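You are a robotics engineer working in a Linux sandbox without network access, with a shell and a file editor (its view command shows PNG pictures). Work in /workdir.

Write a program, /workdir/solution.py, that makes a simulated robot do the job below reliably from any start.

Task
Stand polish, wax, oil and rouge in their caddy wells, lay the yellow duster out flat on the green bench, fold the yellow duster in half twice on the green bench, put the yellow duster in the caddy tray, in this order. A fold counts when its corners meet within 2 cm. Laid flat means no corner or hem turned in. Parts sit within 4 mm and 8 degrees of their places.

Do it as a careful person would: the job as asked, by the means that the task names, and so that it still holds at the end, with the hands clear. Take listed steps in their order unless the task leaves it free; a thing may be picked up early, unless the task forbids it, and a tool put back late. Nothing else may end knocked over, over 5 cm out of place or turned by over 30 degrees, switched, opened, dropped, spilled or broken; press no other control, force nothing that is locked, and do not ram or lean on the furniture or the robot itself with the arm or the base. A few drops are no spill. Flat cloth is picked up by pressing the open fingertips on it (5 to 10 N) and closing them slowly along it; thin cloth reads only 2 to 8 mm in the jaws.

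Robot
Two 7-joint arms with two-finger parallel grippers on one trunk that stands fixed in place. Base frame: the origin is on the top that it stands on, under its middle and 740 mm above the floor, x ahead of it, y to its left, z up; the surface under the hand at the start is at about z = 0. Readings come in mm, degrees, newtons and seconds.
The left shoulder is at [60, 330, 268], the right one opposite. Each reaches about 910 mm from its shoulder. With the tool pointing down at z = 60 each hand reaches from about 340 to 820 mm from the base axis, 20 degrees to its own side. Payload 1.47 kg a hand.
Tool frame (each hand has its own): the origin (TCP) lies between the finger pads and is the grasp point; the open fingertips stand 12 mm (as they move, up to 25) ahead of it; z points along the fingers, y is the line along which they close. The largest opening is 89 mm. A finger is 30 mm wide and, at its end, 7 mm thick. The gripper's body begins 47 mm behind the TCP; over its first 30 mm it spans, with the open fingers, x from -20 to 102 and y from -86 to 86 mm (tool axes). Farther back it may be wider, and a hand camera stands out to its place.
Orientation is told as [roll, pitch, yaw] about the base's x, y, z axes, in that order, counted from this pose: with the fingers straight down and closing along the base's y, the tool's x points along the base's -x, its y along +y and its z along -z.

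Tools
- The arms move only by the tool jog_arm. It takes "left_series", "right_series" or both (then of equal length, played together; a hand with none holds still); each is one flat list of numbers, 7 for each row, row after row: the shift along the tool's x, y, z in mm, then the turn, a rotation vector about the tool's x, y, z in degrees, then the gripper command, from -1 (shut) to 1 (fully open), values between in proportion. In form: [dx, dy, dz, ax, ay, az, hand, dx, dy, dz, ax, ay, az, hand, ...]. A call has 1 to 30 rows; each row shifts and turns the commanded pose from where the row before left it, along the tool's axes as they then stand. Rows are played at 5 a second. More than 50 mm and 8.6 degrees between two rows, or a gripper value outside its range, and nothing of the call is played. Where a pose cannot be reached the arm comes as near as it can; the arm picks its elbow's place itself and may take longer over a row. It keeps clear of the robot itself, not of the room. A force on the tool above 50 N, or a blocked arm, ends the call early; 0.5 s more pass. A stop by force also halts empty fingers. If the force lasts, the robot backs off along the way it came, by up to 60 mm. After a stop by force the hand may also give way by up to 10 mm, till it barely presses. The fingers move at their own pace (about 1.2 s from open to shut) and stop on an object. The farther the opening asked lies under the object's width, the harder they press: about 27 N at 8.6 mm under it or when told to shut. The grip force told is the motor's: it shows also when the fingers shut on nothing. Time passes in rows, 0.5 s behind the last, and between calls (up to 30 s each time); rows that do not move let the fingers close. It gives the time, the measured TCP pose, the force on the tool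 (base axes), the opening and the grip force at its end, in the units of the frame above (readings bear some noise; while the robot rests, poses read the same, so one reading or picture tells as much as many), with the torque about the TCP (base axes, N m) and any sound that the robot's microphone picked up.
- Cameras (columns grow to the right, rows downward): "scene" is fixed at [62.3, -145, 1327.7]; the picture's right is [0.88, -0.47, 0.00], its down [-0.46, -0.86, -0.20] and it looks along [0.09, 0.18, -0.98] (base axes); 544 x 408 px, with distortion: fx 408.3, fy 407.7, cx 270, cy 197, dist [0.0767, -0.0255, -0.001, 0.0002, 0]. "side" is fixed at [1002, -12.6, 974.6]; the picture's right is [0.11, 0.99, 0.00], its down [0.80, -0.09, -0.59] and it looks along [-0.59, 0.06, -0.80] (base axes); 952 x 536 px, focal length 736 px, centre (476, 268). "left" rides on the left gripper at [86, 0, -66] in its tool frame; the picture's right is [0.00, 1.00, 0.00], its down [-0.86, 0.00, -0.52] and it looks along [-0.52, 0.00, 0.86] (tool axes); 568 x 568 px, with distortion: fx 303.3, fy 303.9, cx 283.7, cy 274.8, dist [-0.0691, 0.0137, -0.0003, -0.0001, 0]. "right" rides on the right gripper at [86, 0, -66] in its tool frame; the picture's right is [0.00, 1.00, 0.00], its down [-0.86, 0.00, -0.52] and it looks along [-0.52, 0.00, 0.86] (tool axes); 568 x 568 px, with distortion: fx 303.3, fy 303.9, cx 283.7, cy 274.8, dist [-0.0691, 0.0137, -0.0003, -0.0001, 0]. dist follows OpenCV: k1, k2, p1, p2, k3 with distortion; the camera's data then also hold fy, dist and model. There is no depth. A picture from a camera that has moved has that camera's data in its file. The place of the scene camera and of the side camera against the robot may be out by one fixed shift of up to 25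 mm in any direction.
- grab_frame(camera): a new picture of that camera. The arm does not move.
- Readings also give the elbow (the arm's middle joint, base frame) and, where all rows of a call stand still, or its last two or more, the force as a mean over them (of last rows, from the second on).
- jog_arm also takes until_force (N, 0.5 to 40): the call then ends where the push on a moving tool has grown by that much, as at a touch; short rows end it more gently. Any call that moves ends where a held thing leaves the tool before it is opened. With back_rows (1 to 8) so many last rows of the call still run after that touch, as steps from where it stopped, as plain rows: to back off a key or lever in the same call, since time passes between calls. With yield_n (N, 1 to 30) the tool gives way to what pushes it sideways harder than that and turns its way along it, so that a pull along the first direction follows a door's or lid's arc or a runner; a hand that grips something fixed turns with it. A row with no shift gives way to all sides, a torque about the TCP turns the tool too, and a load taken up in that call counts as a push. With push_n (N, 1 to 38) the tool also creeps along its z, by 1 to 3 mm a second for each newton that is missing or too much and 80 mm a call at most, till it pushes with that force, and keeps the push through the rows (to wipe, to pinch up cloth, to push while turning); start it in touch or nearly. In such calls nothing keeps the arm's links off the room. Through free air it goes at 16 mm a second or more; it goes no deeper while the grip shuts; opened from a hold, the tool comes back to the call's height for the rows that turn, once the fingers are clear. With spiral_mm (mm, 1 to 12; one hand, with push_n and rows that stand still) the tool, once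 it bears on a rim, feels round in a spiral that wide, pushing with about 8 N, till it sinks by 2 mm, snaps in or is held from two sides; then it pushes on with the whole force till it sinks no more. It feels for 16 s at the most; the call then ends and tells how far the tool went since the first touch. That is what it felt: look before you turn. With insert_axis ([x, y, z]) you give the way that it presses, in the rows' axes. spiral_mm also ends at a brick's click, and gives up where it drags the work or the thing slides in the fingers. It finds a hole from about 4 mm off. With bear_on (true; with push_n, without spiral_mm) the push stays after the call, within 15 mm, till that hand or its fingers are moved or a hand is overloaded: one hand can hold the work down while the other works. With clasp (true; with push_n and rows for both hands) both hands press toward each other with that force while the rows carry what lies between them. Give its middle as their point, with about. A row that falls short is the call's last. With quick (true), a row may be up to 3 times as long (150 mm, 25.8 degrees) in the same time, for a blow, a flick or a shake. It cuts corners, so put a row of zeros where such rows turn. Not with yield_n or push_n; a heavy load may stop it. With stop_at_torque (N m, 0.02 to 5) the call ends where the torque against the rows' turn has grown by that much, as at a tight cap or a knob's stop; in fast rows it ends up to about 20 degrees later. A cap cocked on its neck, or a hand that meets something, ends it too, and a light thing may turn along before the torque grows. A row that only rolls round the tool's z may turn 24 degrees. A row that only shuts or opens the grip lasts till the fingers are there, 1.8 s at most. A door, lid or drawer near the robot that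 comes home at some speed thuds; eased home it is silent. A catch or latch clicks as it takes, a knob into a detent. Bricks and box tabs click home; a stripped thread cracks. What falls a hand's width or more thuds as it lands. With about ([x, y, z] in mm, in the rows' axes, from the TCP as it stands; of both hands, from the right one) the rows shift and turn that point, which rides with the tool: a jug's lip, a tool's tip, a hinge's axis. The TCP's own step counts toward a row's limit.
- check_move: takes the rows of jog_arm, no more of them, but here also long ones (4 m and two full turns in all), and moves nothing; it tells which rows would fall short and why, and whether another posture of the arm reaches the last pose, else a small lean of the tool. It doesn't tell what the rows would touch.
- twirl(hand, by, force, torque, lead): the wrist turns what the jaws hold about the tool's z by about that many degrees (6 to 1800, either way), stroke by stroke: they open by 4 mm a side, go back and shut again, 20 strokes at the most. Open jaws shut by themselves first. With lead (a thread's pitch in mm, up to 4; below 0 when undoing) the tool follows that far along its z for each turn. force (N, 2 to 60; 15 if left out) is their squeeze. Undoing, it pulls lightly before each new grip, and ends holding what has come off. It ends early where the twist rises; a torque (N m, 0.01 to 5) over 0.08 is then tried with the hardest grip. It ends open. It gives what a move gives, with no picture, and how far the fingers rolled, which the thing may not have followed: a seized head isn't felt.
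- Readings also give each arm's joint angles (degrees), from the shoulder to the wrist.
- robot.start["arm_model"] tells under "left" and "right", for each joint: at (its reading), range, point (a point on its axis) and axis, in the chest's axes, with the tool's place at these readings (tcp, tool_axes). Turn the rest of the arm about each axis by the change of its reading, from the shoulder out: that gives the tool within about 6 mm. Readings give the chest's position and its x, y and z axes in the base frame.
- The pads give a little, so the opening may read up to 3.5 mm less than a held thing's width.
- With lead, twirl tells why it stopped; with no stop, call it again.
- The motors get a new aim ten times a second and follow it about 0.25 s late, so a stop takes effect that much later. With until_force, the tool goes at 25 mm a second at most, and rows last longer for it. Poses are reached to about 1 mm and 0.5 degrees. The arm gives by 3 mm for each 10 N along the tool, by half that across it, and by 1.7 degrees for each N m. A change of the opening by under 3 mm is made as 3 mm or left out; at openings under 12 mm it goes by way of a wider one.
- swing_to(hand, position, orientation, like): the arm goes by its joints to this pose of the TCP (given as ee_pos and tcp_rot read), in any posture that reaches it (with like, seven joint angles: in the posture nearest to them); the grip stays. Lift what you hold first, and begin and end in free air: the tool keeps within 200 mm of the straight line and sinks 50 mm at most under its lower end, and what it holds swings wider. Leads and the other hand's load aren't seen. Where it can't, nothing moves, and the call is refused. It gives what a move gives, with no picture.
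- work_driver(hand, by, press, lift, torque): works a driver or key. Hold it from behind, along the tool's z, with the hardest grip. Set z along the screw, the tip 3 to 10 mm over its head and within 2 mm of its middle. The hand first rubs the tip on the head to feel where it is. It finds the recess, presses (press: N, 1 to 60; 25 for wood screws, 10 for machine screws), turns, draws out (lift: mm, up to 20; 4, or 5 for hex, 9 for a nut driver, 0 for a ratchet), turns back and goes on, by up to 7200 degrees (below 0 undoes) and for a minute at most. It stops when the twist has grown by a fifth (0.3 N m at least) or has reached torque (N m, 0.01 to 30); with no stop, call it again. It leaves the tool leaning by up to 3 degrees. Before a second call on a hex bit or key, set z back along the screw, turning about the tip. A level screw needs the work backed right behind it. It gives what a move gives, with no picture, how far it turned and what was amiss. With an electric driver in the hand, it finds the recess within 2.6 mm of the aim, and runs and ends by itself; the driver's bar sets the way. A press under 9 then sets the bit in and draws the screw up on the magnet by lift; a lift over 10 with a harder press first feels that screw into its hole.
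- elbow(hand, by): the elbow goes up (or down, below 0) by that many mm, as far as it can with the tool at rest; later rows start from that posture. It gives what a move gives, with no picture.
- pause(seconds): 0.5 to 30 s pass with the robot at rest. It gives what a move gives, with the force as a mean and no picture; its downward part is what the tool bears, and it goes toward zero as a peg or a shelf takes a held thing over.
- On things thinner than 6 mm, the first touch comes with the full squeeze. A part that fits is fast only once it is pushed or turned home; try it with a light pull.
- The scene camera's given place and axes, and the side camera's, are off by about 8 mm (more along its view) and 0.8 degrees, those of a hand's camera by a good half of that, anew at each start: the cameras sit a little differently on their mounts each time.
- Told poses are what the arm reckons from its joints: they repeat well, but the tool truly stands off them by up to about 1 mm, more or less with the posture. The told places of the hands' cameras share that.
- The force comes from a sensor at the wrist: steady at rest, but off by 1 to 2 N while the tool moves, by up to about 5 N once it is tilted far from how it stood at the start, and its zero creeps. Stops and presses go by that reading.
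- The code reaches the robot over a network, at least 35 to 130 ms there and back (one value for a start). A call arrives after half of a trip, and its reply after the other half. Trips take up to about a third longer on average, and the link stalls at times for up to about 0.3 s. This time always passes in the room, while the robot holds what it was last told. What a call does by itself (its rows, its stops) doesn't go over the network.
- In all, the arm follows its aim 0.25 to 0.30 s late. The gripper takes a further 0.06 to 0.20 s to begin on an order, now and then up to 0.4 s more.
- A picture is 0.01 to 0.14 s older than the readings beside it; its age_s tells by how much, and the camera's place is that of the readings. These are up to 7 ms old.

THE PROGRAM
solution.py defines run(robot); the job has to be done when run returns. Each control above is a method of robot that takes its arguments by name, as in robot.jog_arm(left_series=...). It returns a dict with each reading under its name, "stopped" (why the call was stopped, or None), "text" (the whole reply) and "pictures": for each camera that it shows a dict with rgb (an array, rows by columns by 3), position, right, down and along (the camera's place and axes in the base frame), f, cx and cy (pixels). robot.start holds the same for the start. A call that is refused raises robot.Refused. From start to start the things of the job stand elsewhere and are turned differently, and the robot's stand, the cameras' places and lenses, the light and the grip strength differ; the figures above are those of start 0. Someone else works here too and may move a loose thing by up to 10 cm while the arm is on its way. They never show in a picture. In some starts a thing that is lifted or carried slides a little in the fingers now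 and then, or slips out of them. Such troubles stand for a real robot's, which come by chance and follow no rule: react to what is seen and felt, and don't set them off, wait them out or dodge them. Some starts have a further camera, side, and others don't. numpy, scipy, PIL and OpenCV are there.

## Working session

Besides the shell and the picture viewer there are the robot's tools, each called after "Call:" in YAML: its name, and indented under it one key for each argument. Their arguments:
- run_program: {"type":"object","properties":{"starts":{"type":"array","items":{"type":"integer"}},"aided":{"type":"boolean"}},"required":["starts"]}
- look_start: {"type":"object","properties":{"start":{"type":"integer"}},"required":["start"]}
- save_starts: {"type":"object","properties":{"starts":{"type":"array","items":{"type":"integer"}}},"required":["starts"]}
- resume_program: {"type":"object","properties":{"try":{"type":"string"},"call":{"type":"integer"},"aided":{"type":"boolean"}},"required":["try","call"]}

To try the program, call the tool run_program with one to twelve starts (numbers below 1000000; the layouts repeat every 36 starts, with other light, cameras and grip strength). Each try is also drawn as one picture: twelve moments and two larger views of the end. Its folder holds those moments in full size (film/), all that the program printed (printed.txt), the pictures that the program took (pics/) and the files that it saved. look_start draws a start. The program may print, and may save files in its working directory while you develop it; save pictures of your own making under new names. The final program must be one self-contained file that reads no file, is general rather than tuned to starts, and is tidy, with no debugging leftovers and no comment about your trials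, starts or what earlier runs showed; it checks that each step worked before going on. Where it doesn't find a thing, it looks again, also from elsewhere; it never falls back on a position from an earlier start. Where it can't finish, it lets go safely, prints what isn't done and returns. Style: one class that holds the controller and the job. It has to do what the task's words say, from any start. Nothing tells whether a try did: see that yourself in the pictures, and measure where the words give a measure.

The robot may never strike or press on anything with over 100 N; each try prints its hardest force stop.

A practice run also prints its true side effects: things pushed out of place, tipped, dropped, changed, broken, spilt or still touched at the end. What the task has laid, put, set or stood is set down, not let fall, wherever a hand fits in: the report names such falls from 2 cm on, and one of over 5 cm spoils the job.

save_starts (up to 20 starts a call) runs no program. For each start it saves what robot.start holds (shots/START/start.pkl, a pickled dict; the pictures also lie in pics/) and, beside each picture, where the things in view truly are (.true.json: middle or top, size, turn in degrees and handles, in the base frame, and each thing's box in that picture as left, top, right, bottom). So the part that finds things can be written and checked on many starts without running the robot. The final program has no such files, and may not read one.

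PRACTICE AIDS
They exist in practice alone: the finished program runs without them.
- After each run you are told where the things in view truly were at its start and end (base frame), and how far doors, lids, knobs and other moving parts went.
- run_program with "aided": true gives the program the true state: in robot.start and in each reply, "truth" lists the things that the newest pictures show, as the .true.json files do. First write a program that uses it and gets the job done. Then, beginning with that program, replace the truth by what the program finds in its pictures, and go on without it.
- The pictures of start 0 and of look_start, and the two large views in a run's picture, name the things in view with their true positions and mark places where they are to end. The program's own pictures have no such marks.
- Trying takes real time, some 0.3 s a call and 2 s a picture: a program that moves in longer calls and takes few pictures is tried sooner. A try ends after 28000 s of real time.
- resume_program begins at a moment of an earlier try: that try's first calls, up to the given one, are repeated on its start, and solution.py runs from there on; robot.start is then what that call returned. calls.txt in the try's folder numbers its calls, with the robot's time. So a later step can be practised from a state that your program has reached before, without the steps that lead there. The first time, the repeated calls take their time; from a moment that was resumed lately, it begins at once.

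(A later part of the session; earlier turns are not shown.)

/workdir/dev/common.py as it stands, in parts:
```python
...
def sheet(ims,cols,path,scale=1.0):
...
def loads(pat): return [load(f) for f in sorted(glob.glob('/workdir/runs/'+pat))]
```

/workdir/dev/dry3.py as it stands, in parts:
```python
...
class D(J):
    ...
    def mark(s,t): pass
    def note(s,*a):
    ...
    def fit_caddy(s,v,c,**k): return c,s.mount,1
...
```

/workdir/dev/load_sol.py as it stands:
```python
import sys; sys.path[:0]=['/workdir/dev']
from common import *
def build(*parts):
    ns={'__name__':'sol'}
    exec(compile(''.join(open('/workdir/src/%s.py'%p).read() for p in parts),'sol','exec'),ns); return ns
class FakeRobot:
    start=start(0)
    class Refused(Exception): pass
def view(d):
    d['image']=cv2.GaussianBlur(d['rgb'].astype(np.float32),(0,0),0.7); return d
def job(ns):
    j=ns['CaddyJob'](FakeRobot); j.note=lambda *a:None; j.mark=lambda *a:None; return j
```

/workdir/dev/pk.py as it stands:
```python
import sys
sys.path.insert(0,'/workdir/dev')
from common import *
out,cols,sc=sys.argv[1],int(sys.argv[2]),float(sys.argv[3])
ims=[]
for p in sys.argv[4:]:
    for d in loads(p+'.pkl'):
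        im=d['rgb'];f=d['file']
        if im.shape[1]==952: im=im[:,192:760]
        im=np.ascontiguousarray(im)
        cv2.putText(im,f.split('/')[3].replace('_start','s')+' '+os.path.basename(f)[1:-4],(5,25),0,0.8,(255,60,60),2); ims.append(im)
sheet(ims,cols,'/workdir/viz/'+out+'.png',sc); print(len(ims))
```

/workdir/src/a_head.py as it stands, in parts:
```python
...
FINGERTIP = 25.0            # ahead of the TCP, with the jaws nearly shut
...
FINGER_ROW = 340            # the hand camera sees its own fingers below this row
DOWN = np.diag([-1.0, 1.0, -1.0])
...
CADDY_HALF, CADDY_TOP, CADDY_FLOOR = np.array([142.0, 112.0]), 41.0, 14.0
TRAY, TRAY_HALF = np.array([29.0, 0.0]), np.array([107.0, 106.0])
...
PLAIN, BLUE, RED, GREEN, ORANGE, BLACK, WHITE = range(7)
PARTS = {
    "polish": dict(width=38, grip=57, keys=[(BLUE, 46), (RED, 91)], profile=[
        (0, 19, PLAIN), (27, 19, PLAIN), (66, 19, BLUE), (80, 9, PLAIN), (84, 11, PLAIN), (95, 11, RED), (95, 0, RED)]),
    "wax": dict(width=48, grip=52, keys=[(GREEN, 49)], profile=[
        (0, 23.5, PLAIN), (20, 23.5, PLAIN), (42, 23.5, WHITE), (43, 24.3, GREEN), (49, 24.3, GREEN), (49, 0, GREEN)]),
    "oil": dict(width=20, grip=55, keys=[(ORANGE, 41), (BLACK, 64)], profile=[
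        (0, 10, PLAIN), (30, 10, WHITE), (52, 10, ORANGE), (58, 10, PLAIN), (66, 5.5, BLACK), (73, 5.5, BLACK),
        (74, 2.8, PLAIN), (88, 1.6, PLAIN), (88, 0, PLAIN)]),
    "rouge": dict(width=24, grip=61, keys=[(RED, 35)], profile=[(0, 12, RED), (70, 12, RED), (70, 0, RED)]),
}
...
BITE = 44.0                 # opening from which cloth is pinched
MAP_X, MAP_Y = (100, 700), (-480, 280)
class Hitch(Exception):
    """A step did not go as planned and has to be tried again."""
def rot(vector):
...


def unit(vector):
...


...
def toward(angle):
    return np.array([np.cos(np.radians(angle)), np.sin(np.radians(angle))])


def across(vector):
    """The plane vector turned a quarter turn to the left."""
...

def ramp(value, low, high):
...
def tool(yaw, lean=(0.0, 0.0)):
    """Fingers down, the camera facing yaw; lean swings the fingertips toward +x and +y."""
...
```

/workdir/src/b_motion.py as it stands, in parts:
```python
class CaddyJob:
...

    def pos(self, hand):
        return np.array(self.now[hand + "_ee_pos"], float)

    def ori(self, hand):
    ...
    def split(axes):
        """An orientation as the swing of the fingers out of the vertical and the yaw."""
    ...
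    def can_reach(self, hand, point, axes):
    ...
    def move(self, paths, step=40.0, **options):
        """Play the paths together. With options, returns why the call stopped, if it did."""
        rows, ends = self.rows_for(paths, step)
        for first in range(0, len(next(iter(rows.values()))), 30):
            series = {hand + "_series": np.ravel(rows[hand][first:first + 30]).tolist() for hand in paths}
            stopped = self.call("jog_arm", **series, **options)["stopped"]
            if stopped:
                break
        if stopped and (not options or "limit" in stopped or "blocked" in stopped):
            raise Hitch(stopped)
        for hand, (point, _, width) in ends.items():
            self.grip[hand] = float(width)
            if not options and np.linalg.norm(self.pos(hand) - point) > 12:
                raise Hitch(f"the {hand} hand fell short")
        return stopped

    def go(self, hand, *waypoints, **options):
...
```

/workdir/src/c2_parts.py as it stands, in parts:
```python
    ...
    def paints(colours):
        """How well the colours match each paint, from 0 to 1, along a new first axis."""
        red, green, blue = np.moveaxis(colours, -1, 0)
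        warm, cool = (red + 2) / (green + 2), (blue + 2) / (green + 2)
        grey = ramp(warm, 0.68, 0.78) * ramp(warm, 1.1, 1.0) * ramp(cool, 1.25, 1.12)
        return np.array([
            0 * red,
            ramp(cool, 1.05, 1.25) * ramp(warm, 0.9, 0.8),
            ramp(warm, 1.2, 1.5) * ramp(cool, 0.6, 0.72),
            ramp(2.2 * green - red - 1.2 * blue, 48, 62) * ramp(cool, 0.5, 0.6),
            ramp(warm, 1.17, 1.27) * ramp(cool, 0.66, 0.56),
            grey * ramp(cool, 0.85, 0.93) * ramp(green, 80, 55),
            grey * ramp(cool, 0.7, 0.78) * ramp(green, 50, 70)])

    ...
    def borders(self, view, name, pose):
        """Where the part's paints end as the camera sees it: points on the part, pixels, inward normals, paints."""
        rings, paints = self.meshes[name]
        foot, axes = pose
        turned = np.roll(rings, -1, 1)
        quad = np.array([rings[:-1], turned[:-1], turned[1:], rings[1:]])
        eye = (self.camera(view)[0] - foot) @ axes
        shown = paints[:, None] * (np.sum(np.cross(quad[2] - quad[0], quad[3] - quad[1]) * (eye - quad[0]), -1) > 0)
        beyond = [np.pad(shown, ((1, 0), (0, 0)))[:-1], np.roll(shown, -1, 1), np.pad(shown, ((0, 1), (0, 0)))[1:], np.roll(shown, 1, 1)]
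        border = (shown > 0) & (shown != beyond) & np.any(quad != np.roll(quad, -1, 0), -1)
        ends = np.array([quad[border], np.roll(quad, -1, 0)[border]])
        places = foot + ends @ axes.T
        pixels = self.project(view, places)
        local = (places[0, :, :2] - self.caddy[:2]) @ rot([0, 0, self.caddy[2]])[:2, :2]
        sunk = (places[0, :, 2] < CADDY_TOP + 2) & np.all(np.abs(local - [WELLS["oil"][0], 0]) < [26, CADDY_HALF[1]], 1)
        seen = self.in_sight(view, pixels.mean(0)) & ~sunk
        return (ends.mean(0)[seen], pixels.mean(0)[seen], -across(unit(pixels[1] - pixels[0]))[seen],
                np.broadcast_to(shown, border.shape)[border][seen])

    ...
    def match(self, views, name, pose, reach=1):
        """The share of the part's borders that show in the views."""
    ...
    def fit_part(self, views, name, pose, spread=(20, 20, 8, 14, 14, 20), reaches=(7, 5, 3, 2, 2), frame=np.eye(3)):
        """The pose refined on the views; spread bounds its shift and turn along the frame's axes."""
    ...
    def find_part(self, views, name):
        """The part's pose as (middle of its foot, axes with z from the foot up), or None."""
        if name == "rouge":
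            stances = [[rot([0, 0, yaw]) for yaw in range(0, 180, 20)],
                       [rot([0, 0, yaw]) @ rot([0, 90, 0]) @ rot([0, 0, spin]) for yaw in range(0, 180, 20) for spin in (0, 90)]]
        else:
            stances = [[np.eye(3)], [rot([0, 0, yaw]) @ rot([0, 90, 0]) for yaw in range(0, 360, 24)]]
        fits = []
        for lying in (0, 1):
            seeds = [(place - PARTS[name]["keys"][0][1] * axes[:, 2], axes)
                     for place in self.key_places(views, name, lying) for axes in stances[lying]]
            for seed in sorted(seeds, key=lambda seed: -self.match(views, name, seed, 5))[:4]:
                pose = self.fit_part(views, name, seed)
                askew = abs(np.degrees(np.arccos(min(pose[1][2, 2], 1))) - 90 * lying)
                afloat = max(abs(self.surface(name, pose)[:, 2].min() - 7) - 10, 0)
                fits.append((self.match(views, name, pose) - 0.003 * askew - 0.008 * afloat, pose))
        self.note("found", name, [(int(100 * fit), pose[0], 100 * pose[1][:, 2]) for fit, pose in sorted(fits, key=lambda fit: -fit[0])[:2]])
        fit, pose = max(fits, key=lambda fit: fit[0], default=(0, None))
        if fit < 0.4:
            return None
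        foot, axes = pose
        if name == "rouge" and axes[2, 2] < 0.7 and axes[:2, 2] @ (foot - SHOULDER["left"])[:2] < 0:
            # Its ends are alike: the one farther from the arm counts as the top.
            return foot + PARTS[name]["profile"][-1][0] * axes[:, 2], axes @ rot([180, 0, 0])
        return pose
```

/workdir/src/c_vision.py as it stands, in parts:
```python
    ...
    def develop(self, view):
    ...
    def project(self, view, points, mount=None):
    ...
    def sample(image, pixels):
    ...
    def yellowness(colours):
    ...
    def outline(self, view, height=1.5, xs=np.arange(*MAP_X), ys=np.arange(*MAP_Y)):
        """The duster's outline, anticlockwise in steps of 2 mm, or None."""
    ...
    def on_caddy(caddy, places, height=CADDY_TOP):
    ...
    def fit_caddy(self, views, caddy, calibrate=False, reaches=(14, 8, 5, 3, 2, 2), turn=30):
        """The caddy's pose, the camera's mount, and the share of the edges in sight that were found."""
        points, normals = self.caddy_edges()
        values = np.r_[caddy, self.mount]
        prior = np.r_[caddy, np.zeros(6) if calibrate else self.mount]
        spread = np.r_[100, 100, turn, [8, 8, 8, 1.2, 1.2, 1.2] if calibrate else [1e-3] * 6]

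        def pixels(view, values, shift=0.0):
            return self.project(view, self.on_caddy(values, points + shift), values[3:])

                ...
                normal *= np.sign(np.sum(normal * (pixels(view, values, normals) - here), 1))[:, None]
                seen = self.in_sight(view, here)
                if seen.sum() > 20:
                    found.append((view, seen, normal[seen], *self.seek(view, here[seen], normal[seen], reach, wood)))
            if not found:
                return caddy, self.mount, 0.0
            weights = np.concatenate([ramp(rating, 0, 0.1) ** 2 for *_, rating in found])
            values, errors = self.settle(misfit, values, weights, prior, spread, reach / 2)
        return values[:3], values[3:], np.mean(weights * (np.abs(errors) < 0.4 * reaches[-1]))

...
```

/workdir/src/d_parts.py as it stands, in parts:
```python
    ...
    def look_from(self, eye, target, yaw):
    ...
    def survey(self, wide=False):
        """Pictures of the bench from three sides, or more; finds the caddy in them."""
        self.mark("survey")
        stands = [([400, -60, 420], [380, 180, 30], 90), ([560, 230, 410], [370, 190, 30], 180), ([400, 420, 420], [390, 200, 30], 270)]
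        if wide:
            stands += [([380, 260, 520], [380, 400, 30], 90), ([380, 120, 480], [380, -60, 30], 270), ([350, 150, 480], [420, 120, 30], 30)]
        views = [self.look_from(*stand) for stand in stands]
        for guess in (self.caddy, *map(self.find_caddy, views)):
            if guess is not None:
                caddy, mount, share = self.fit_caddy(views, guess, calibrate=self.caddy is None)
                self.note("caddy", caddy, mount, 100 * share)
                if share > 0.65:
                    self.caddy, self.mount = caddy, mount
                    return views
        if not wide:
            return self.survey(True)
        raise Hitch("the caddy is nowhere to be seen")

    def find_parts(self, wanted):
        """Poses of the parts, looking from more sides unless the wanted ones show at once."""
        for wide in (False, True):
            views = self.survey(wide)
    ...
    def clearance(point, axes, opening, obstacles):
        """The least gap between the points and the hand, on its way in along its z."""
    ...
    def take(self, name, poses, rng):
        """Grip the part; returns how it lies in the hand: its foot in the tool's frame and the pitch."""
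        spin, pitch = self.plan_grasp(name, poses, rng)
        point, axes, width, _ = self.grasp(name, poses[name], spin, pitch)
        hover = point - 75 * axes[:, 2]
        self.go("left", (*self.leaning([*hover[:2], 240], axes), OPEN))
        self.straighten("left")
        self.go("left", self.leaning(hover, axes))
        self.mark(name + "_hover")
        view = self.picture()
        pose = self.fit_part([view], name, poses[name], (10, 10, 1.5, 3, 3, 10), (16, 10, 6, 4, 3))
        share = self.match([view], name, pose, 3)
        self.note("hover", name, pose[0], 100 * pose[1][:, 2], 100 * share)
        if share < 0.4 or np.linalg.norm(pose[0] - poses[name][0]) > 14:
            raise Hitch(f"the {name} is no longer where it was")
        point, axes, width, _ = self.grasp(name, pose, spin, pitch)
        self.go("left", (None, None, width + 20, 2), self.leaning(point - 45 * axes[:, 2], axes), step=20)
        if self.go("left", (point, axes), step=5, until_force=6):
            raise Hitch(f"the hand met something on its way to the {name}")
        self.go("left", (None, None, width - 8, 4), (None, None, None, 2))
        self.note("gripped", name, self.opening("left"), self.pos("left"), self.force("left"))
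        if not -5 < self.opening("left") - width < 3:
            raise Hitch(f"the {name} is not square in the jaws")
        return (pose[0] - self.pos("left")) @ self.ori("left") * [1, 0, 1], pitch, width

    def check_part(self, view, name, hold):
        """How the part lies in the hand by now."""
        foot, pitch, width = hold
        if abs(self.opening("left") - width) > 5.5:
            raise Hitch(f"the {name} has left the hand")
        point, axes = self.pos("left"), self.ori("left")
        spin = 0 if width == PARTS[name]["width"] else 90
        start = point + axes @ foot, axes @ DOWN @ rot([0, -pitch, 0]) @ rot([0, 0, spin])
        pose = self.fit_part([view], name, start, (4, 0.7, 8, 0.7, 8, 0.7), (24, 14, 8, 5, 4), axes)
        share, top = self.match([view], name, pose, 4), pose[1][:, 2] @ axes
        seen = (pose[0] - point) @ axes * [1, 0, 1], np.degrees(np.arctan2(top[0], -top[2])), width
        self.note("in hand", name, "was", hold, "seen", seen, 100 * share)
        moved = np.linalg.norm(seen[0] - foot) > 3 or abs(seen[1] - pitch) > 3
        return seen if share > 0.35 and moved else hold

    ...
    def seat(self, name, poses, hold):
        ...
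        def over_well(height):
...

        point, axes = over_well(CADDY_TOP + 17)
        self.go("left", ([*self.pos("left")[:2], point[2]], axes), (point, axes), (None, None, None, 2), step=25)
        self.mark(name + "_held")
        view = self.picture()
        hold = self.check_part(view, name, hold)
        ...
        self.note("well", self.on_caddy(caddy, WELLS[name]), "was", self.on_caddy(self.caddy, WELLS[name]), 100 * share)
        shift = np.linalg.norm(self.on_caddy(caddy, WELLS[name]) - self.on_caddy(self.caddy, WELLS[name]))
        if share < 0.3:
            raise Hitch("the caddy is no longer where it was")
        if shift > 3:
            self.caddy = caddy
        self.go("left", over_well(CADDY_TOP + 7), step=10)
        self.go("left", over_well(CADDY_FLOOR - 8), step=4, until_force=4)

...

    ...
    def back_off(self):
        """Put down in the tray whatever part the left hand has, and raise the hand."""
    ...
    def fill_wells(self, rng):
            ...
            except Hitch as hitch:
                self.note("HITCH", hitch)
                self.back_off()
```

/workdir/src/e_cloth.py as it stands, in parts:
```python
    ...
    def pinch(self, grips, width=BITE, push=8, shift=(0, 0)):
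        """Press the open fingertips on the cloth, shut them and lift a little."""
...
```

View /workdir/viz/a.png

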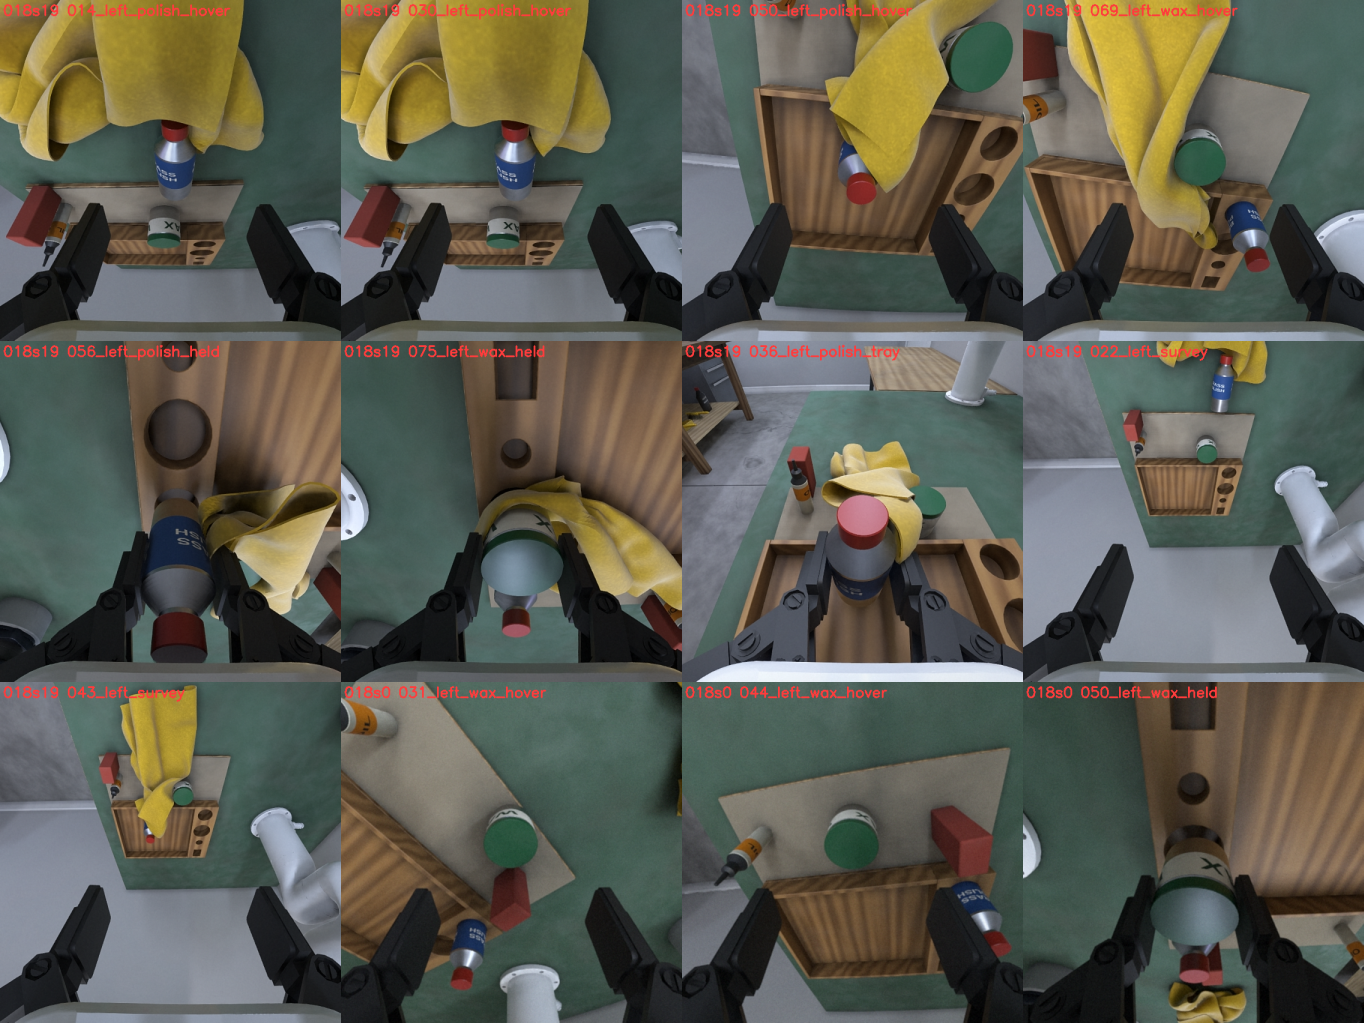

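```bash
cd /workdir; cat > dev/t_over.py <<'E'
import sys,time; sys.path[:0]=['/workdir/dev']
from load_sol import *
ns=build('a_head','b_motion','c_vision','c2_parts')
FULL=dict(polish='brass polish bottle',wax='wax tin',oil='small oil bottle',rouge='red rouge bar')
def prep(d):
    j=job(ns); r=d['file'].split('/')[3]; j.develop(dict(loads(r+'/p00*_survey.pkl')[0],opening=88)); j.mount=d['mount']; j.caddy=d['caddy']
    return j,j.develop(dict(d,opening=d['now']['left_opening']))
if __name__=='__main__':
  ims=[]
  for p in sys.argv[1:]:
    for d in loads(p+'.pkl'):
        j,v=prep(d); n=d['tag'].split('_')[0]; t=d['T'][FULL[n]]
        if t['tilt']>1: continue
        pose=(np.array(t['centre'])-[0,0,t['size'][2]/2],rot([0,0,t['yaw']]))
        _,px,nn,pt=j.borders(v,n,pose); c=px.mean(0).astype(int); r=int(np.abs(px-c).max()+25); k=380/(2*r)
        im=cv2.warpAffine(v['rgb'],np.array([[k,0,-k*(c[0]-r)],[0,k,-k*(c[1]-r)]]),(380,380),flags=cv2.INTER_CUBIC)
        for a,q in zip(px,pt): cv2.circle(im,tuple(np.rint((a-c+r)*k).astype(int)),1,(255,0,255) if q==6 else (255,255,0),-1)
        ims.append(im); print(d['file'][14:],j.sample(v['image'],j.project(v,pose[0][None,None]+[0,0,50]))[0,0].round())
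  sheet(ims[:12],4,'/workdir/viz/a.png',1)
E
python3 dev/t_over.py '018_start[0137]/p*wax_hover' '018_start2[35]/p*wax_hover' '018_start*/p*wax_held'; grep -h -B1 "hover wax" runs/018_start*/log.txt | grep -v '^--' | cut -d']' -f2- | paste - - | cut -c1-150
```

```text
018_start0/p031_left_wax_hover.pkl [38. 86. 61.]
018_start0/p044_left_wax_hover.pkl [31. 73. 52.]
018_start1/p070_left_wax_hover.pkl [35. 76. 55.]
018_start7/p102_left_wax_hover.pkl [45. 86. 64.]
018_start23/p028_left_wax_hover.pkl [33. 76. 54.]
018_start25/p029_left_wax_hover.pkl [40. 92. 64.]
018_start19/p075_left_wax_held.pkl [101. 134. 138.]
 TRUE wax_hover [365.0, 142.0, 34.0] -80.0 0	 hover wax [367.4, 140.1, 10.1] [-5.3, 4.1, 99.8] 98.3
 TRUE wax_hover [406.0, 174.0, 34.0] -77.0 0	 hover wax [408.9, 173.1, 9.2] [-4.7, 2.6, 99.9] 93.2
 TRUE wax_hover [370.0, 122.0, 34.0] -56.0 0	 hover wax [371.2, 119.9, 8.9] [-4.7, 3.7, 99.8] 95.2
 TRUE wax_hover [450.0, 146.0, 34.0] -169.0 0	 hover wax [450.2, 144.5, 9.4] [0.8, 3.8, 99.9] 96.1
 TRUE wax_hover [358.0, 195.0, 34.0] -66.0 0	 hover wax [355.5, 194.0, 9.8] [2.7, 2.6, 99.9] 69.0
 TRUE wax_hover [368.0, 127.0, 34.0] -49.0 0	 hover wax [371.3, 123.9, 8.8] [-6.6, 4.0, 99.7] 90.5
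 TRUE wax_hover [358.0, 124.0, 34.0] -169.0 0	 hover wax [360.6, 123.8, 9.3] [-4.4, 3.6, 99.8] 95.2
 TRUE wax_hover [437.0, 110.0, 32.0] -99.0 23	 hover wax [437.0, 118.8, 9.2] [-3.8, -36.9, 92.9] 73.8
 TRUE wax_hover [424.0, 105.0, 31.0] 97.0 17	 hover wax [425.7, 110.5, 6.2] [-0.9, -25.5, 96.7] 67.9
 TRUE wax_hover [328.0, 144.0, 34.0] -65.0 0	 hover wax [327.3, 142.0, 8.7] [-4.8, 4.3, 99.8] 96.4
 TRUE wax_hover [375.0, 137.0, 34.0] -155.0 0	 hover wax [376.7, 136.4, 9.3] [-4.7, 3.2, 99.8] 97.2
 TRUE wax_hover [370.0, 170.0, 34.0] 90.0 0	 hover wax [371.6, 166.5, 9.6] [-1.7, 3.6, 99.9] 98.7
 TRUE wax_hover [393.0, 150.0, 34.0] -91.0 0	 hover wax [395.9, 150.4, 9.3] [-5.0, 2.4, 99.8] 98.3
```

View /workdir/viz/a.png

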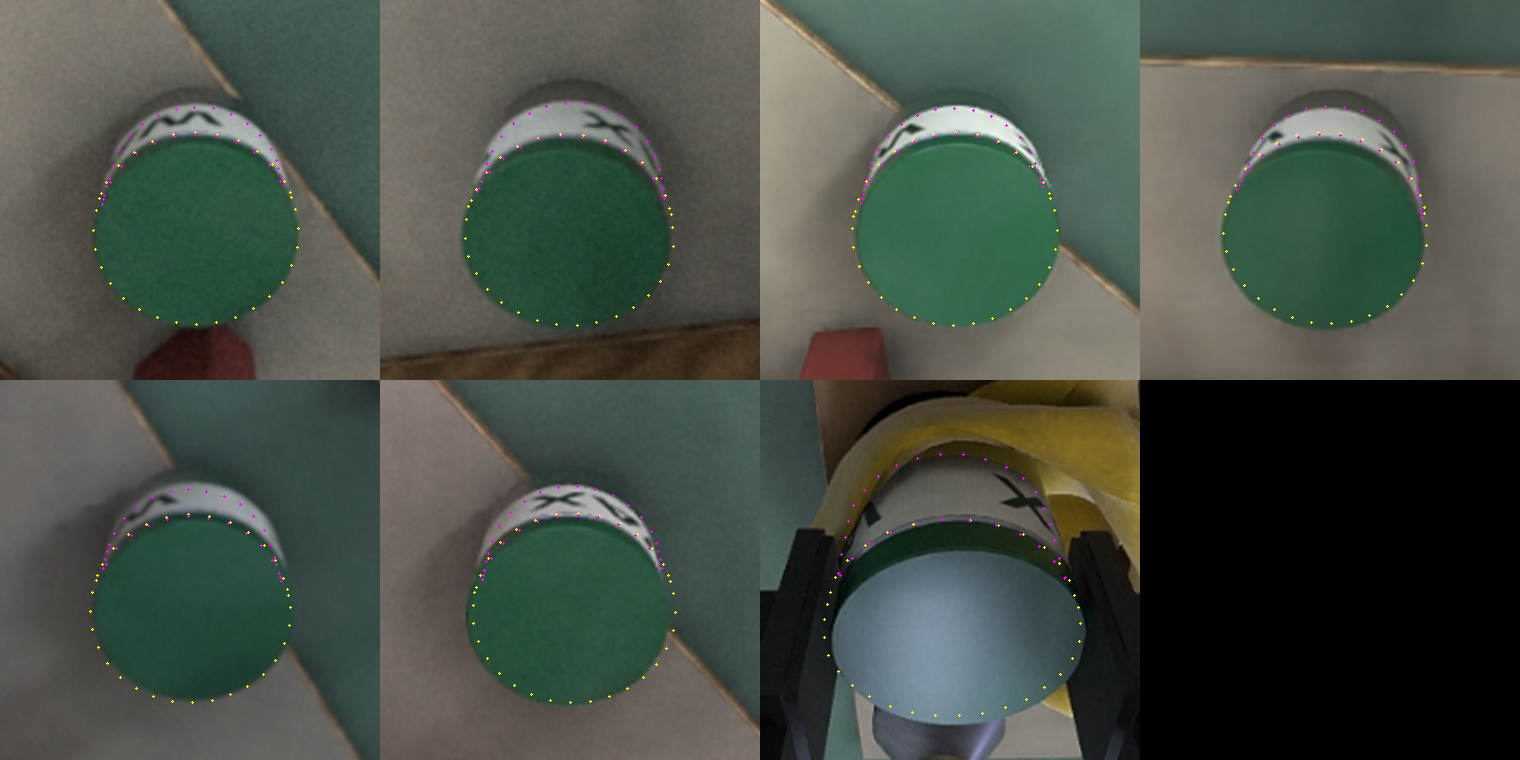

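```bash
cd /workdir; python3 - <<'E'
s=open('src/a_head.py').read()
s=s.replace("(0, 23.5, PLAIN), (20, 23.5, PLAIN), (42, 23.5, WHITE), (43, 24.3, GREEN), (49, 24.3, GREEN), (49, 0, GREEN)","(0, 23.7, PLAIN), (18, 23.7, PLAIN), (43.5, 23.7, WHITE), (44, 24.2, GREEN), (50, 24.2, GREEN), (50, 0, GREEN)")
open('src/a_head.py','w').write(s)
s=open('src/c2_parts.py').read()
s=s.replace('''            ramp(2.2 * green - red - 1.2 * blue, 48, 62) * ramp(cool, 0.5, 0.6),''','''            np.max([ramp(lush, 48, 62), ramp(lush / (green + 20), 0.52, 0.62), sheen], 0) * ramp(cool, 0.5, 0.6),''')
s=s.replace('''        return np.array([
            0 * red''','''        lush, sheen = 2.2 * green - red - 1.2 * blue, ramp(green, 70, 90) * ramp(warm, 0.84, 0.79) * ramp(cool, 0.92, 0.96) * ramp(cool, 1.2, 1.1)
        return np.array([
            0 * red''')
open('src/c2_parts.py','w').write(s)
E
cat > dev/t_hover.py <<'E'
from t_over import *
import collections
E=collections.defaultdict(list)
for d in loads('018_start*/p*_hover.pkl')+loads('018_start*/p*_held.pkl'):
    n,k=d['tag'].split('_'); t=d['T'][FULL[n]]
    if t['tilt']>3: continue
    j,v=prep(d); pose=(np.array(t['centre'])-[0,0,t['size'][2]/2],rot([0,0,t['yaw']]))
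    if k=='hover': p=j.fit_part([v],n,pose,(10,10,1.5,3,3,10),(16,10,6,4,3)); m=j.match([v],n,p,3)
    else:
        j.now=d['now']; p=j.fit_part([v],n,pose,(4,.7,8,.7,8,.7),(24,14,8,5,4),j.ori('left')); m=j.match([v],n,p,4)
    ax=np.array(v['down']); f=ns['unit'](np.array(v['down'])[:2]-np.array(v['along'])[:2]*v['down'][2]/v['along'][2]); F=np.array([[*f,0],[-f[1],f[0],0],[0,0,1]])
    E[n,k].append([*(F@(p[0]-pose[0])),*(F@p[1][:,2]*57)[:2],m*100])
    if k=='held':
        c,_,q=j.fit_caddy([v],j.caddy,reaches=(18,10,6,4,4),turn=.3); T=d['T']['oak polishing caddy']
        E[n,'well'].append([*(j.on_caddy(c,ns['WELLS'][n])-j.on_caddy(np.r_[T['centre'][:2],T['yaw']-90],ns['WELLS'][n]))[:2],q*100])
for k,v in sorted(E.items()): print(k,len(v),'mean',np.mean(v,0).round(1).tolist(),'sd',np.std(v,0).round(1).tolist(),'min',np.min(v,0)[-1].round())
E
cd dev; python3 t_hover.py; python3 pk.py a 4 0.6 '018_start14/p*rouge_held' '018_start30/p*rouge_held' '018_start34/p*rouge_held' '018_start30/p13*' '018_start30/p14*'; grep -E "caddy \[|well" ../runs/018_start30/log.txt | tail -22 | cut -c1-150
```

```text
('oil', 'held') 11 mean [1.3, 0.1, -1.3, 0.8, 0.1, 85.3] sd [0.5, 0.7, 0.4, 0.4, 0.3, 2.3] min 81.0
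('oil', 'hover') 11 mean [0.7, -0.0, -0.1, -0.6, -0.0, 81.8] sd [0.9, 1.0, 0.1, 0.1, 0.2, 2.6] min 77.0
('oil', 'well') 11 mean [0.2, -0.5, 47.8] sd [0.7, 0.6, 1.6] min 45.0
('polish', 'held') 12 mean [-0.0, 0.1, -0.6, 0.7, 0.1, 87.1] sd [0.4, 0.6, 0.5, 0.4, 0.3, 8.6] min 72.0
('polish', 'hover') 15 mean [-0.4, 0.2, -0.2, 0.4, -0.1, 87.5] sd [0.9, 1.1, 0.1, 0.2, 0.1, 10.5] min 55.0
('polish', 'well') 12 mean [0.3, -0.3, 82.0] sd [0.6, 0.3, 5.5] min 65.0
('rouge', 'held') 14 mean [1.4, 0.4, -0.7, -0.0, 0.0, 98.7] sd [0.7, 0.7, 0.5, 0.3, 0.3, 1.3] min 95.0
('rouge', 'hover') 18 mean [1.5, -0.2, -0.6, -0.9, 0.1, 99.5] sd [0.6, 1.2, 0.2, 0.3, 0.2, 0.8] min 97.0
('rouge', 'well') 14 mean [0.2, -0.7, 31.1] sd [0.8, 0.7, 2.7] min 26.0
('wax', 'held') 8 mean [4.1, -0.2, -0.7, -4.2, 0.0, 67.1] sd [3.0, 0.6, 1.4, 1.8, 0.1, 7.1] min 59.0
('wax', 'hover') 11 mean [-0.3, 0.2, -0.0, 0.4, -0.1, 97.1] sd [1.0, 1.1, 0.1, 0.5, 0.4, 1.9] min 92.0
('wax', 'well') 8 mean [-0.0, -0.2, 48.4] sd [0.4, 0.5, 3.4] min 41.0
11
[7 15s 21r] caddy [402.4, 350.3, -0.9] [6.2, -1.7, -2.9, 0.1, -0.7, 0.7] 97.2
[28 59s 80r] caddy [402.4, 351.0, -0.9] [6.2, -1.7, -2.9, 0.1, -0.7, 0.7] 96.5
[37 81s 110r] well [292.7, 265.5, 41.0] was [292.0, 267.8, 41.0] 84.4
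[48 113s 157r] caddy [397.0, 348.3, -2.3] [6.2, -1.7, -2.9, 0.1, -0.7, 0.7] 82.2
[57 135s 187r] well [286.9, 327.7, 41.0] was [287.2, 329.6, 41.0] 48.7
[68 156s 215r] caddy [397.2, 348.9, -2.1] [6.2, -1.7, -2.9, 0.1, -0.7, 0.7] 76.2
[77 176s 243r] well [288.2, 379.7, 41.0] was [289.3, 382.0, 41.0] 47.5
[88 200s 278r] caddy [397.2, 348.7, -2.2] [6.2, -1.7, -2.9, 0.1, -0.7, 0.7] 70.1
[97 224s 309r] well [289.1, 434.6, 41.0] was [291.4, 436.8, 41.0] 29.6
[107 246s 338r] caddy [397.3, 349.1, -2.2] [6.2, -1.7, -2.9, 0.1, -0.7, 0.7] 68.8
[116 262s 360r] well [289.2, 434.7, 41.0] was [291.6, 437.2, 41.0] 32.4
[127 287s 395r] caddy [395.6, 349.3, -1.7] [6.2, -1.7, -2.9, 0.1, -0.7, 0.7] 55.0
[127 287s 395r] caddy [395.6, 349.3, -1.7] [6.2, -1.7, -2.9, 0.1, -0.7, 0.7] 55.1
[127 287s 395r] caddy [395.6, 349.3, -1.7] [6.2, -1.7, -2.9, 0.1, -0.7, 0.7] 54.9
[142 320s 436r] caddy [396.5, 349.4, -1.9] [6.2, -1.7, -2.9, 0.1, -0.7, 0.7] 63.1
[142 320s 436r] caddy [396.5, 349.4, -1.9] [6.2, -1.7, -2.9, 0.1, -0.7, 0.7] 63.1
[142 320s 436r] caddy [396.5, 349.4, -1.9] [6.2, -1.7, -2.9, 0.1, -0.7, 0.7] 63.2
[142 320s 436r] caddy [396.5, 349.4, -1.9] [6.2, -1.7, -2.9, 0.1, -0.7, 0.7] 63.2
[142 320s 436r] caddy [396.5, 349.4, -1.9] [6.2, -1.7, -2.9, 0.1, -0.7, 0.7] 63.0
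```

View /workdir/viz/a.png

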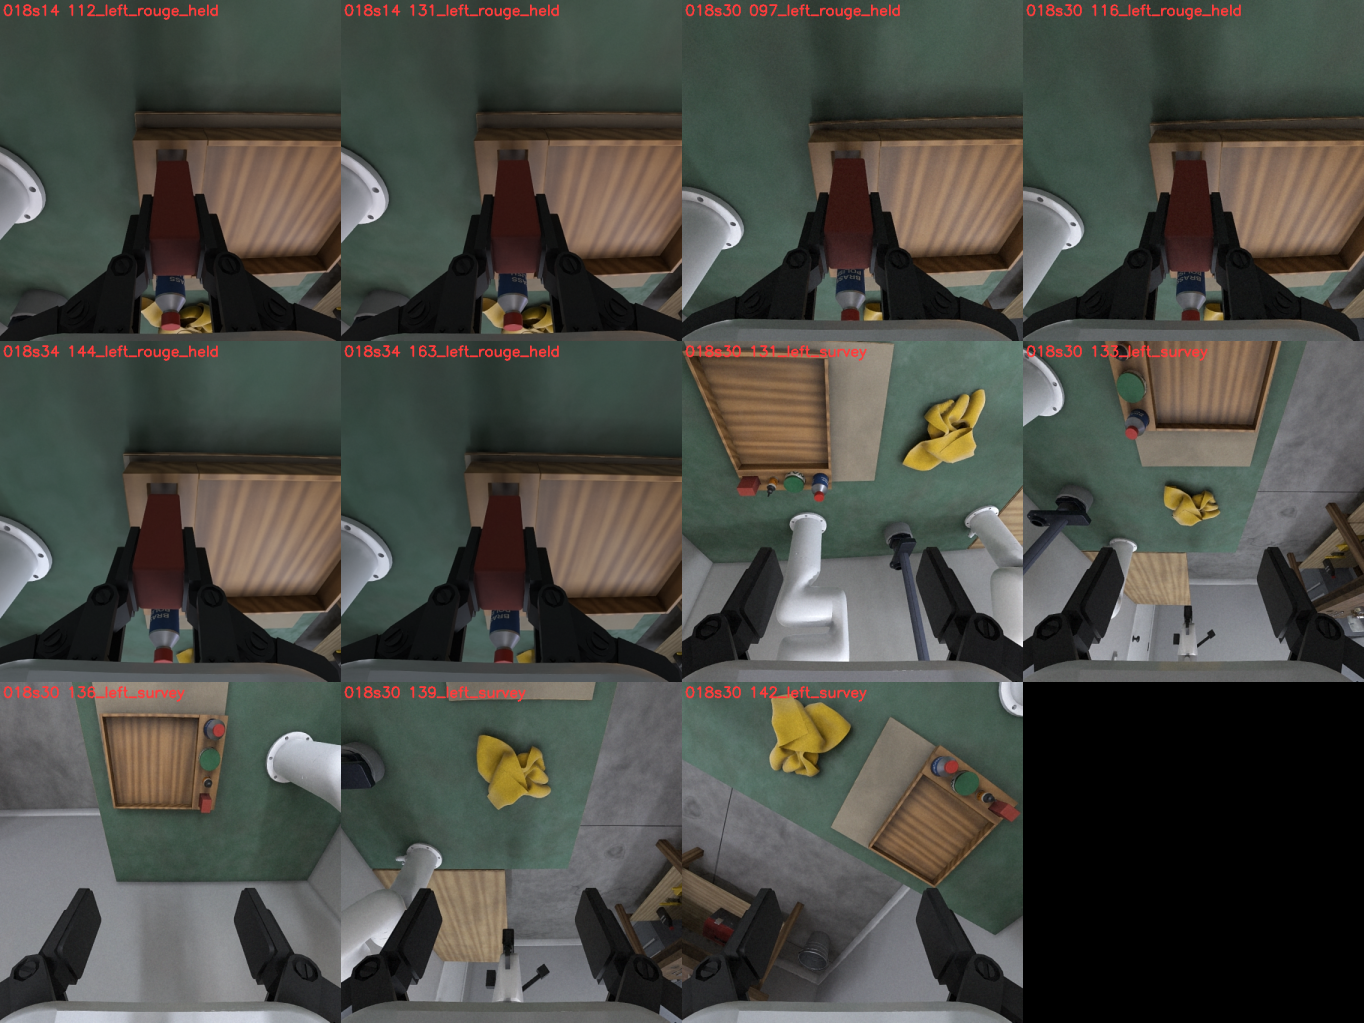

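```bash
cd /workdir; python3 - <<'E'
s=open('src/a_head.py').read()
s=s.replace("profile=[(0, 12, RED), (70, 12, RED), (70, 0, RED)]),","profile=[\n        (0, 11, RED), (1, 11.8, RED), (69, 11.8, RED), (70, 11, RED), (70, 0, RED)]),")
s=s.replace("(0, 10, PLAIN), (30, 10, WHITE), (52, 10, ORANGE), (58, 10, PLAIN), (66, 5.5, BLACK), (73, 5.5, BLACK)","(0, 10, PLAIN), (28.5, 10, WHITE), (51, 10, ORANGE), (57.5, 10, PLAIN), (65, 5.5, BLACK), (72, 5.5, BLACK)")
open('src/a_head.py','w').write(s)
s=open('src/c_vision.py').read()
s=s.replace('''and the share of the edges in sight that were found."""''','''and the share of its walls' edges in sight that were found."""''')
s=s.replace('''        return values[:3], values[3:], np.mean(weights * (np.abs(errors) < 0.4 * reaches[-1]))''',
'''        walls = np.concatenate([(points[seen, 0] > TRAY[0] - TRAY_HALF[0]) & (at[:, 1] < FINGER_ROW) for _, seen, _, at, _ in found])
        return values[:3], values[3:], np.sum(walls * weights * (np.abs(errors) < 0.4 * reaches[-1])) / max(walls.sum(), 15)''')
open('src/c_vision.py','w').write(s)

s=open('src/c2_parts.py').read()
s=s.replace('''        foot, axes = pose
        if name == "rouge" and''','''        foot, axes = pose
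        if axes[2, 2] > np.cos(np.radians(8)):
            foot, axes = self.fit_part(views, name, (foot, rot(-self.split(axes @ DOWN)[0]) @ axes), (20, 20, 8, 0.1, 0.1, 20))
        if name == "rouge" and''')
s=s.replace('''axes @ rot([180, 0, 0])
        return pose''','''axes @ rot([180, 0, 0])
        return foot, axes''')
open('src/c2_parts.py','w').write(s)

s=open('src/d_parts.py').read()
a=s.index('        for guess in (self.caddy'); b=s.index('        if not wide:')
s=s[:a]+'''        for guess in (self.caddy, *map(self.find_caddy, views)):
            if guess is None:
                continue
            caddy, mount, share = self.fit_caddy(views, guess, calibrate=self.caddy is None)
            self.note("caddy", caddy, mount, 100 * share)
            if share > 0.6:
                if self.caddy is None:
                    near = self.look_from(self.on_caddy(caddy, [20, 0], 250), self.on_caddy(caddy, [-80, 0]), 200)
                    self.mount = mount
                    caddy, self.mount, _ = self.fit_caddy([*views, near], caddy, calibrate=True, reaches=(6, 4, 3, 2, 2))
                    self.note("calibrated", caddy, self.mount)
                self.caddy = caddy
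                return views
'''+s[b:]
s=s.replace('''        pose = self.fit_part([view], name, poses[name], (10, 10, 1.5, 3, 3, 10), (16, 10, 6, 4, 3))
''','''        tilt = 0.1 if poses[name][1][2, 2] > 0.999 else 3
        pose = self.fit_part([view], name, poses[name], (10, 10, 1.5, tilt, tilt, 10), (16, 10, 6, 4, 3))
''')
s=s.replace('''        self.go("left", (None, None, width + 20, 2), self''','''        sweep = np.array([[[x, side * y, FINGERTIP] for x in range(-18, 19, 4)] for y in width / 2 + np.arange(4, 23, 3) for side in (1, -1)])
        colours = self.sample(view["image"], self.project(view, point + sweep @ axes.T))
        self.note("cloth under fingers", int(np.sum((self.yellowness(colours) > 0.5) & (colours[..., 1] > 65))))
        if np.sum((self.yellowness(colours) > 0.5) & (colours[..., 1] > 65)) > 2 and self.tug_duster(point[:2], poses):
            raise Hitch(f"the duster lay against the {name}")
        self.go("left", (None, None, width + 20, 2), self''')
s=s.replace('''    def check_part(''','''    def tug_duster(self, place, poses):
        """Pull the duster a little away from this place; False if there is nowhere to take hold of it."""
        self.mark("tug")
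        view = self.look_from([max(place[0], 380), place[1] - 20, 420], [*(place - [0, 50]), 0], 180)
        ring = self.outline(view, 8, ys=np.arange(MAP_Y[0], 500))
        if ring is None or np.linalg.norm(ring - place, axis=1).min() > 60:
            return False
        obstacles = self.obstacles(poses)
        inner = ring + 18 * across(unit(np.roll(ring, -5, 0) - np.roll(ring, 5, 0)))
        for grip in sorted(inner[::6], key=lambda grip: np.linalg.norm(grip - place)):
            point = np.array([*grip, FINGERTIP])
            for yaw in (90, 135, 180, 225):
                if self.can_reach("left", point, tool(yaw)) and self.clearance(point, tool(yaw), BITE, obstacles) > 12:
                    end = np.clip(grip + 110 * unit(unit(grip - place) - [0, 1]), [250, -250], [500, np.inf])
                    self.pinch({"left": (grip, yaw)})
                    self.go("left", ([*end, 60],), (None, None, BITE + 10, 3), ([*end, 180],), step=20)
                    return True
        return False

    def check_part(''')
s=s.replace('''        moved = np.linalg.norm(seen[0] - foot) > 3 or abs(seen[1] - pitch) > 3
        return seen if share > 0.35 and moved else hold''','''        if share < 0.4:
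            return hold
        slid = np.linalg.norm(seen[0] - foot) > 3 or abs(seen[1] - pitch) > 3
        return seen if slid else ((foot + seen[0]) / 2, pitch, width)''')
a=s.index('        shift = np.linalg.norm(self.on_caddy(caddy'); b=s.index('        self.go("left", over_well(CADDY_TOP + 7)')
s=s[:a]+'''        if share < 0.35:
            raise Hitch("the caddy is no longer where it was")
        self.caddy = caddy
'''+s[b:]
s=s.replace('''                self.note("HITCH", hitch)
                self.back_off()
''','''                self.note("HITCH", hitch)
                self.persist(self.back_off)
''')
open('src/d_parts.py','w').write(s)
s=open('src/b_motion.py').read()
s=s.replace('''    def pos(self, hand):''','''    def persist(self, step, *arguments, tries=3):
        """Do a step, beginning it anew after a hitch."""
        for _ in range(tries - 1):
            try:
                return step(*arguments)
            except Hitch as hitch:
                self.note("AGAIN", step.__name__, hitch)
                continue
        return step(*arguments)

    def pos(self, hand):''')
s=s.replace('''        if stopped and (not options or''','''        if stopped and "left the tool" in stopped:
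            raise Hitch(stopped)
        if stopped and (not options or''')
open('src/b_motion.py','w').write(s)
E
cd dev; python3 t_hover.py; grep -h "down \|spiral" ../runs/018_start*/log.txt | awk '{print $4,$5,$6}' | tr '\n' ';'; grep -h "jog_arm [a-z]" ../runs/018_start*/moves.txt | sed -E 's/^[0-9]+ [0-9.]+ jog_arm //; s/ \(\[.*//; s/[0-9.]+/N/g' | sort | uniq -c
```

```text
('oil', 'held') 11 mean [1.4, 0.1, -0.9, 1.2, 0.1, 85.8] sd [0.5, 0.7, 0.3, 0.3, 0.3, 2.4] min 81.0
('oil', 'hover') 11 mean [1.3, 0.0, -0.1, -0.7, -0.0, 81.2] sd [0.9, 1.0, 0.1, 0.1, 0.2, 2.6] min 77.0
('oil', 'well') 11 mean [0.2, -0.5, 100.0] sd [0.7, 0.6, 0.0] min 100.0
('polish', 'held') 12 mean [-0.0, 0.1, -0.6, 0.7, 0.1, 87.1] sd [0.4, 0.6, 0.5, 0.4, 0.3, 8.6] min 72.0
('polish', 'hover') 15 mean [-0.4, 0.2, -0.2, 0.4, -0.1, 87.5] sd [0.9, 1.1, 0.1, 0.2, 0.1, 10.5] min 55.0
('polish', 'well') 12 mean [0.3, -0.3, 82.9] sd [0.6, 0.3, 18.5] min 23.0
('rouge', 'held') 14 mean [-0.3, 0.4, 0.8, 0.6, 0.0, 98.7] sd [0.7, 0.7, 0.5, 0.4, 0.3, 1.6] min 95.0
('rouge', 'hover') 18 mean [0.6, -0.1, 0.0, 0.3, 0.0, 99.5] sd [0.6, 1.3, 0.2, 0.2, 0.3, 0.9] min 97.0
('rouge', 'well') 14 mean [0.2, -0.7, 89.5] sd [0.8, 0.7, 2.4] min 86.0
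('wax', 'held') 8 mean [4.1, -0.2, -0.7, -4.2, 0.0, 67.1] sd [3.0, 0.6, 1.4, 1.8, 0.1, 7.1] min 59.0
('wax', 'hover') 11 mean [-0.3, 0.2, -0.0, 0.4, -0.1, 97.1] sd [1.0, 1.1, 0.1, 0.5, 0.4, 1.9] min 92.0
('wax', 'well') 8 mean [-0.0, -0.2, 0.0] sd [0.4, 0.5, 0.0] min 0.0
down polish 26.7;down wax 3.7;spiral wax 28.5;down oil 26.4;down rouge 0.3;spiral rouge 26.7;down polish 1.7;spiral polish 27.1;down wax 1.4;spiral wax 27.1;down oil 1.7;spiral oil 27.8;down rouge -1.5;spiral rouge 25.6;down polish 3.0;spiral polish 27.8;down wax 1.4;spiral wax 26.3;down oil 27.3;down rouge 24.6;down polish 20.7;down wax -4.3;spiral wax 3.8;spiral wax 9.0;down polish 27.3;down wax 2.2;spiral wax 26.6;down oil 2.6;spiral oil 28.3;down rouge 0.3;spiral rouge 27.4;down polish 27.1;down wax 26.2;down oil 2.9;spiral oil 28.8;down rouge 1.0;spiral rouge 27.3;down polish -0.0;spiral polish 26.7;down wax -0.4;spiral wax 25.4;down oil 1.7;spiral oil 27.0;down rouge 1.1;spiral rouge 27.8;down polish 1.3;spiral polish 27.1;down wax 1.7;spiral wax 26.9;down oil 1.4;spiral oil 26.5;down rouge 1.0;spiral rouge 27.2;down polish 1.0;spiral polish 28.8;down wax 1.0;spiral wax 27.6;down oil 0.5;spiral oil 27.6;down rouge 1.5;spiral rouge 29.0;down polish 26.7;down wax 25.8;down oil 27.0;down rouge 1.5;spiral rouge 28.1;down polish 3.1;spiral polish 27.3;down wax 0.1;spiral wax 25.9;down oil 3.1;spiral oil 27.7;down polish 1.3;spiral polish 26.8;down wax 21.9;down oil 0.6;spiral oil 26.9;down rouge 0.6;spiral rouge 27.5;     29 stopped in row N (left hand): it sank and bears again, or is held from two sides; the commanded pose is now the measured one
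     63 stopped in row N (left hand): the force on the tool changed by as much as was asked; the commanded pose now lies on the row's line, as far along as the tool got
     10 stopped in row N (left hand): the held thing left the tool; the commanded pose is now the measured one
```

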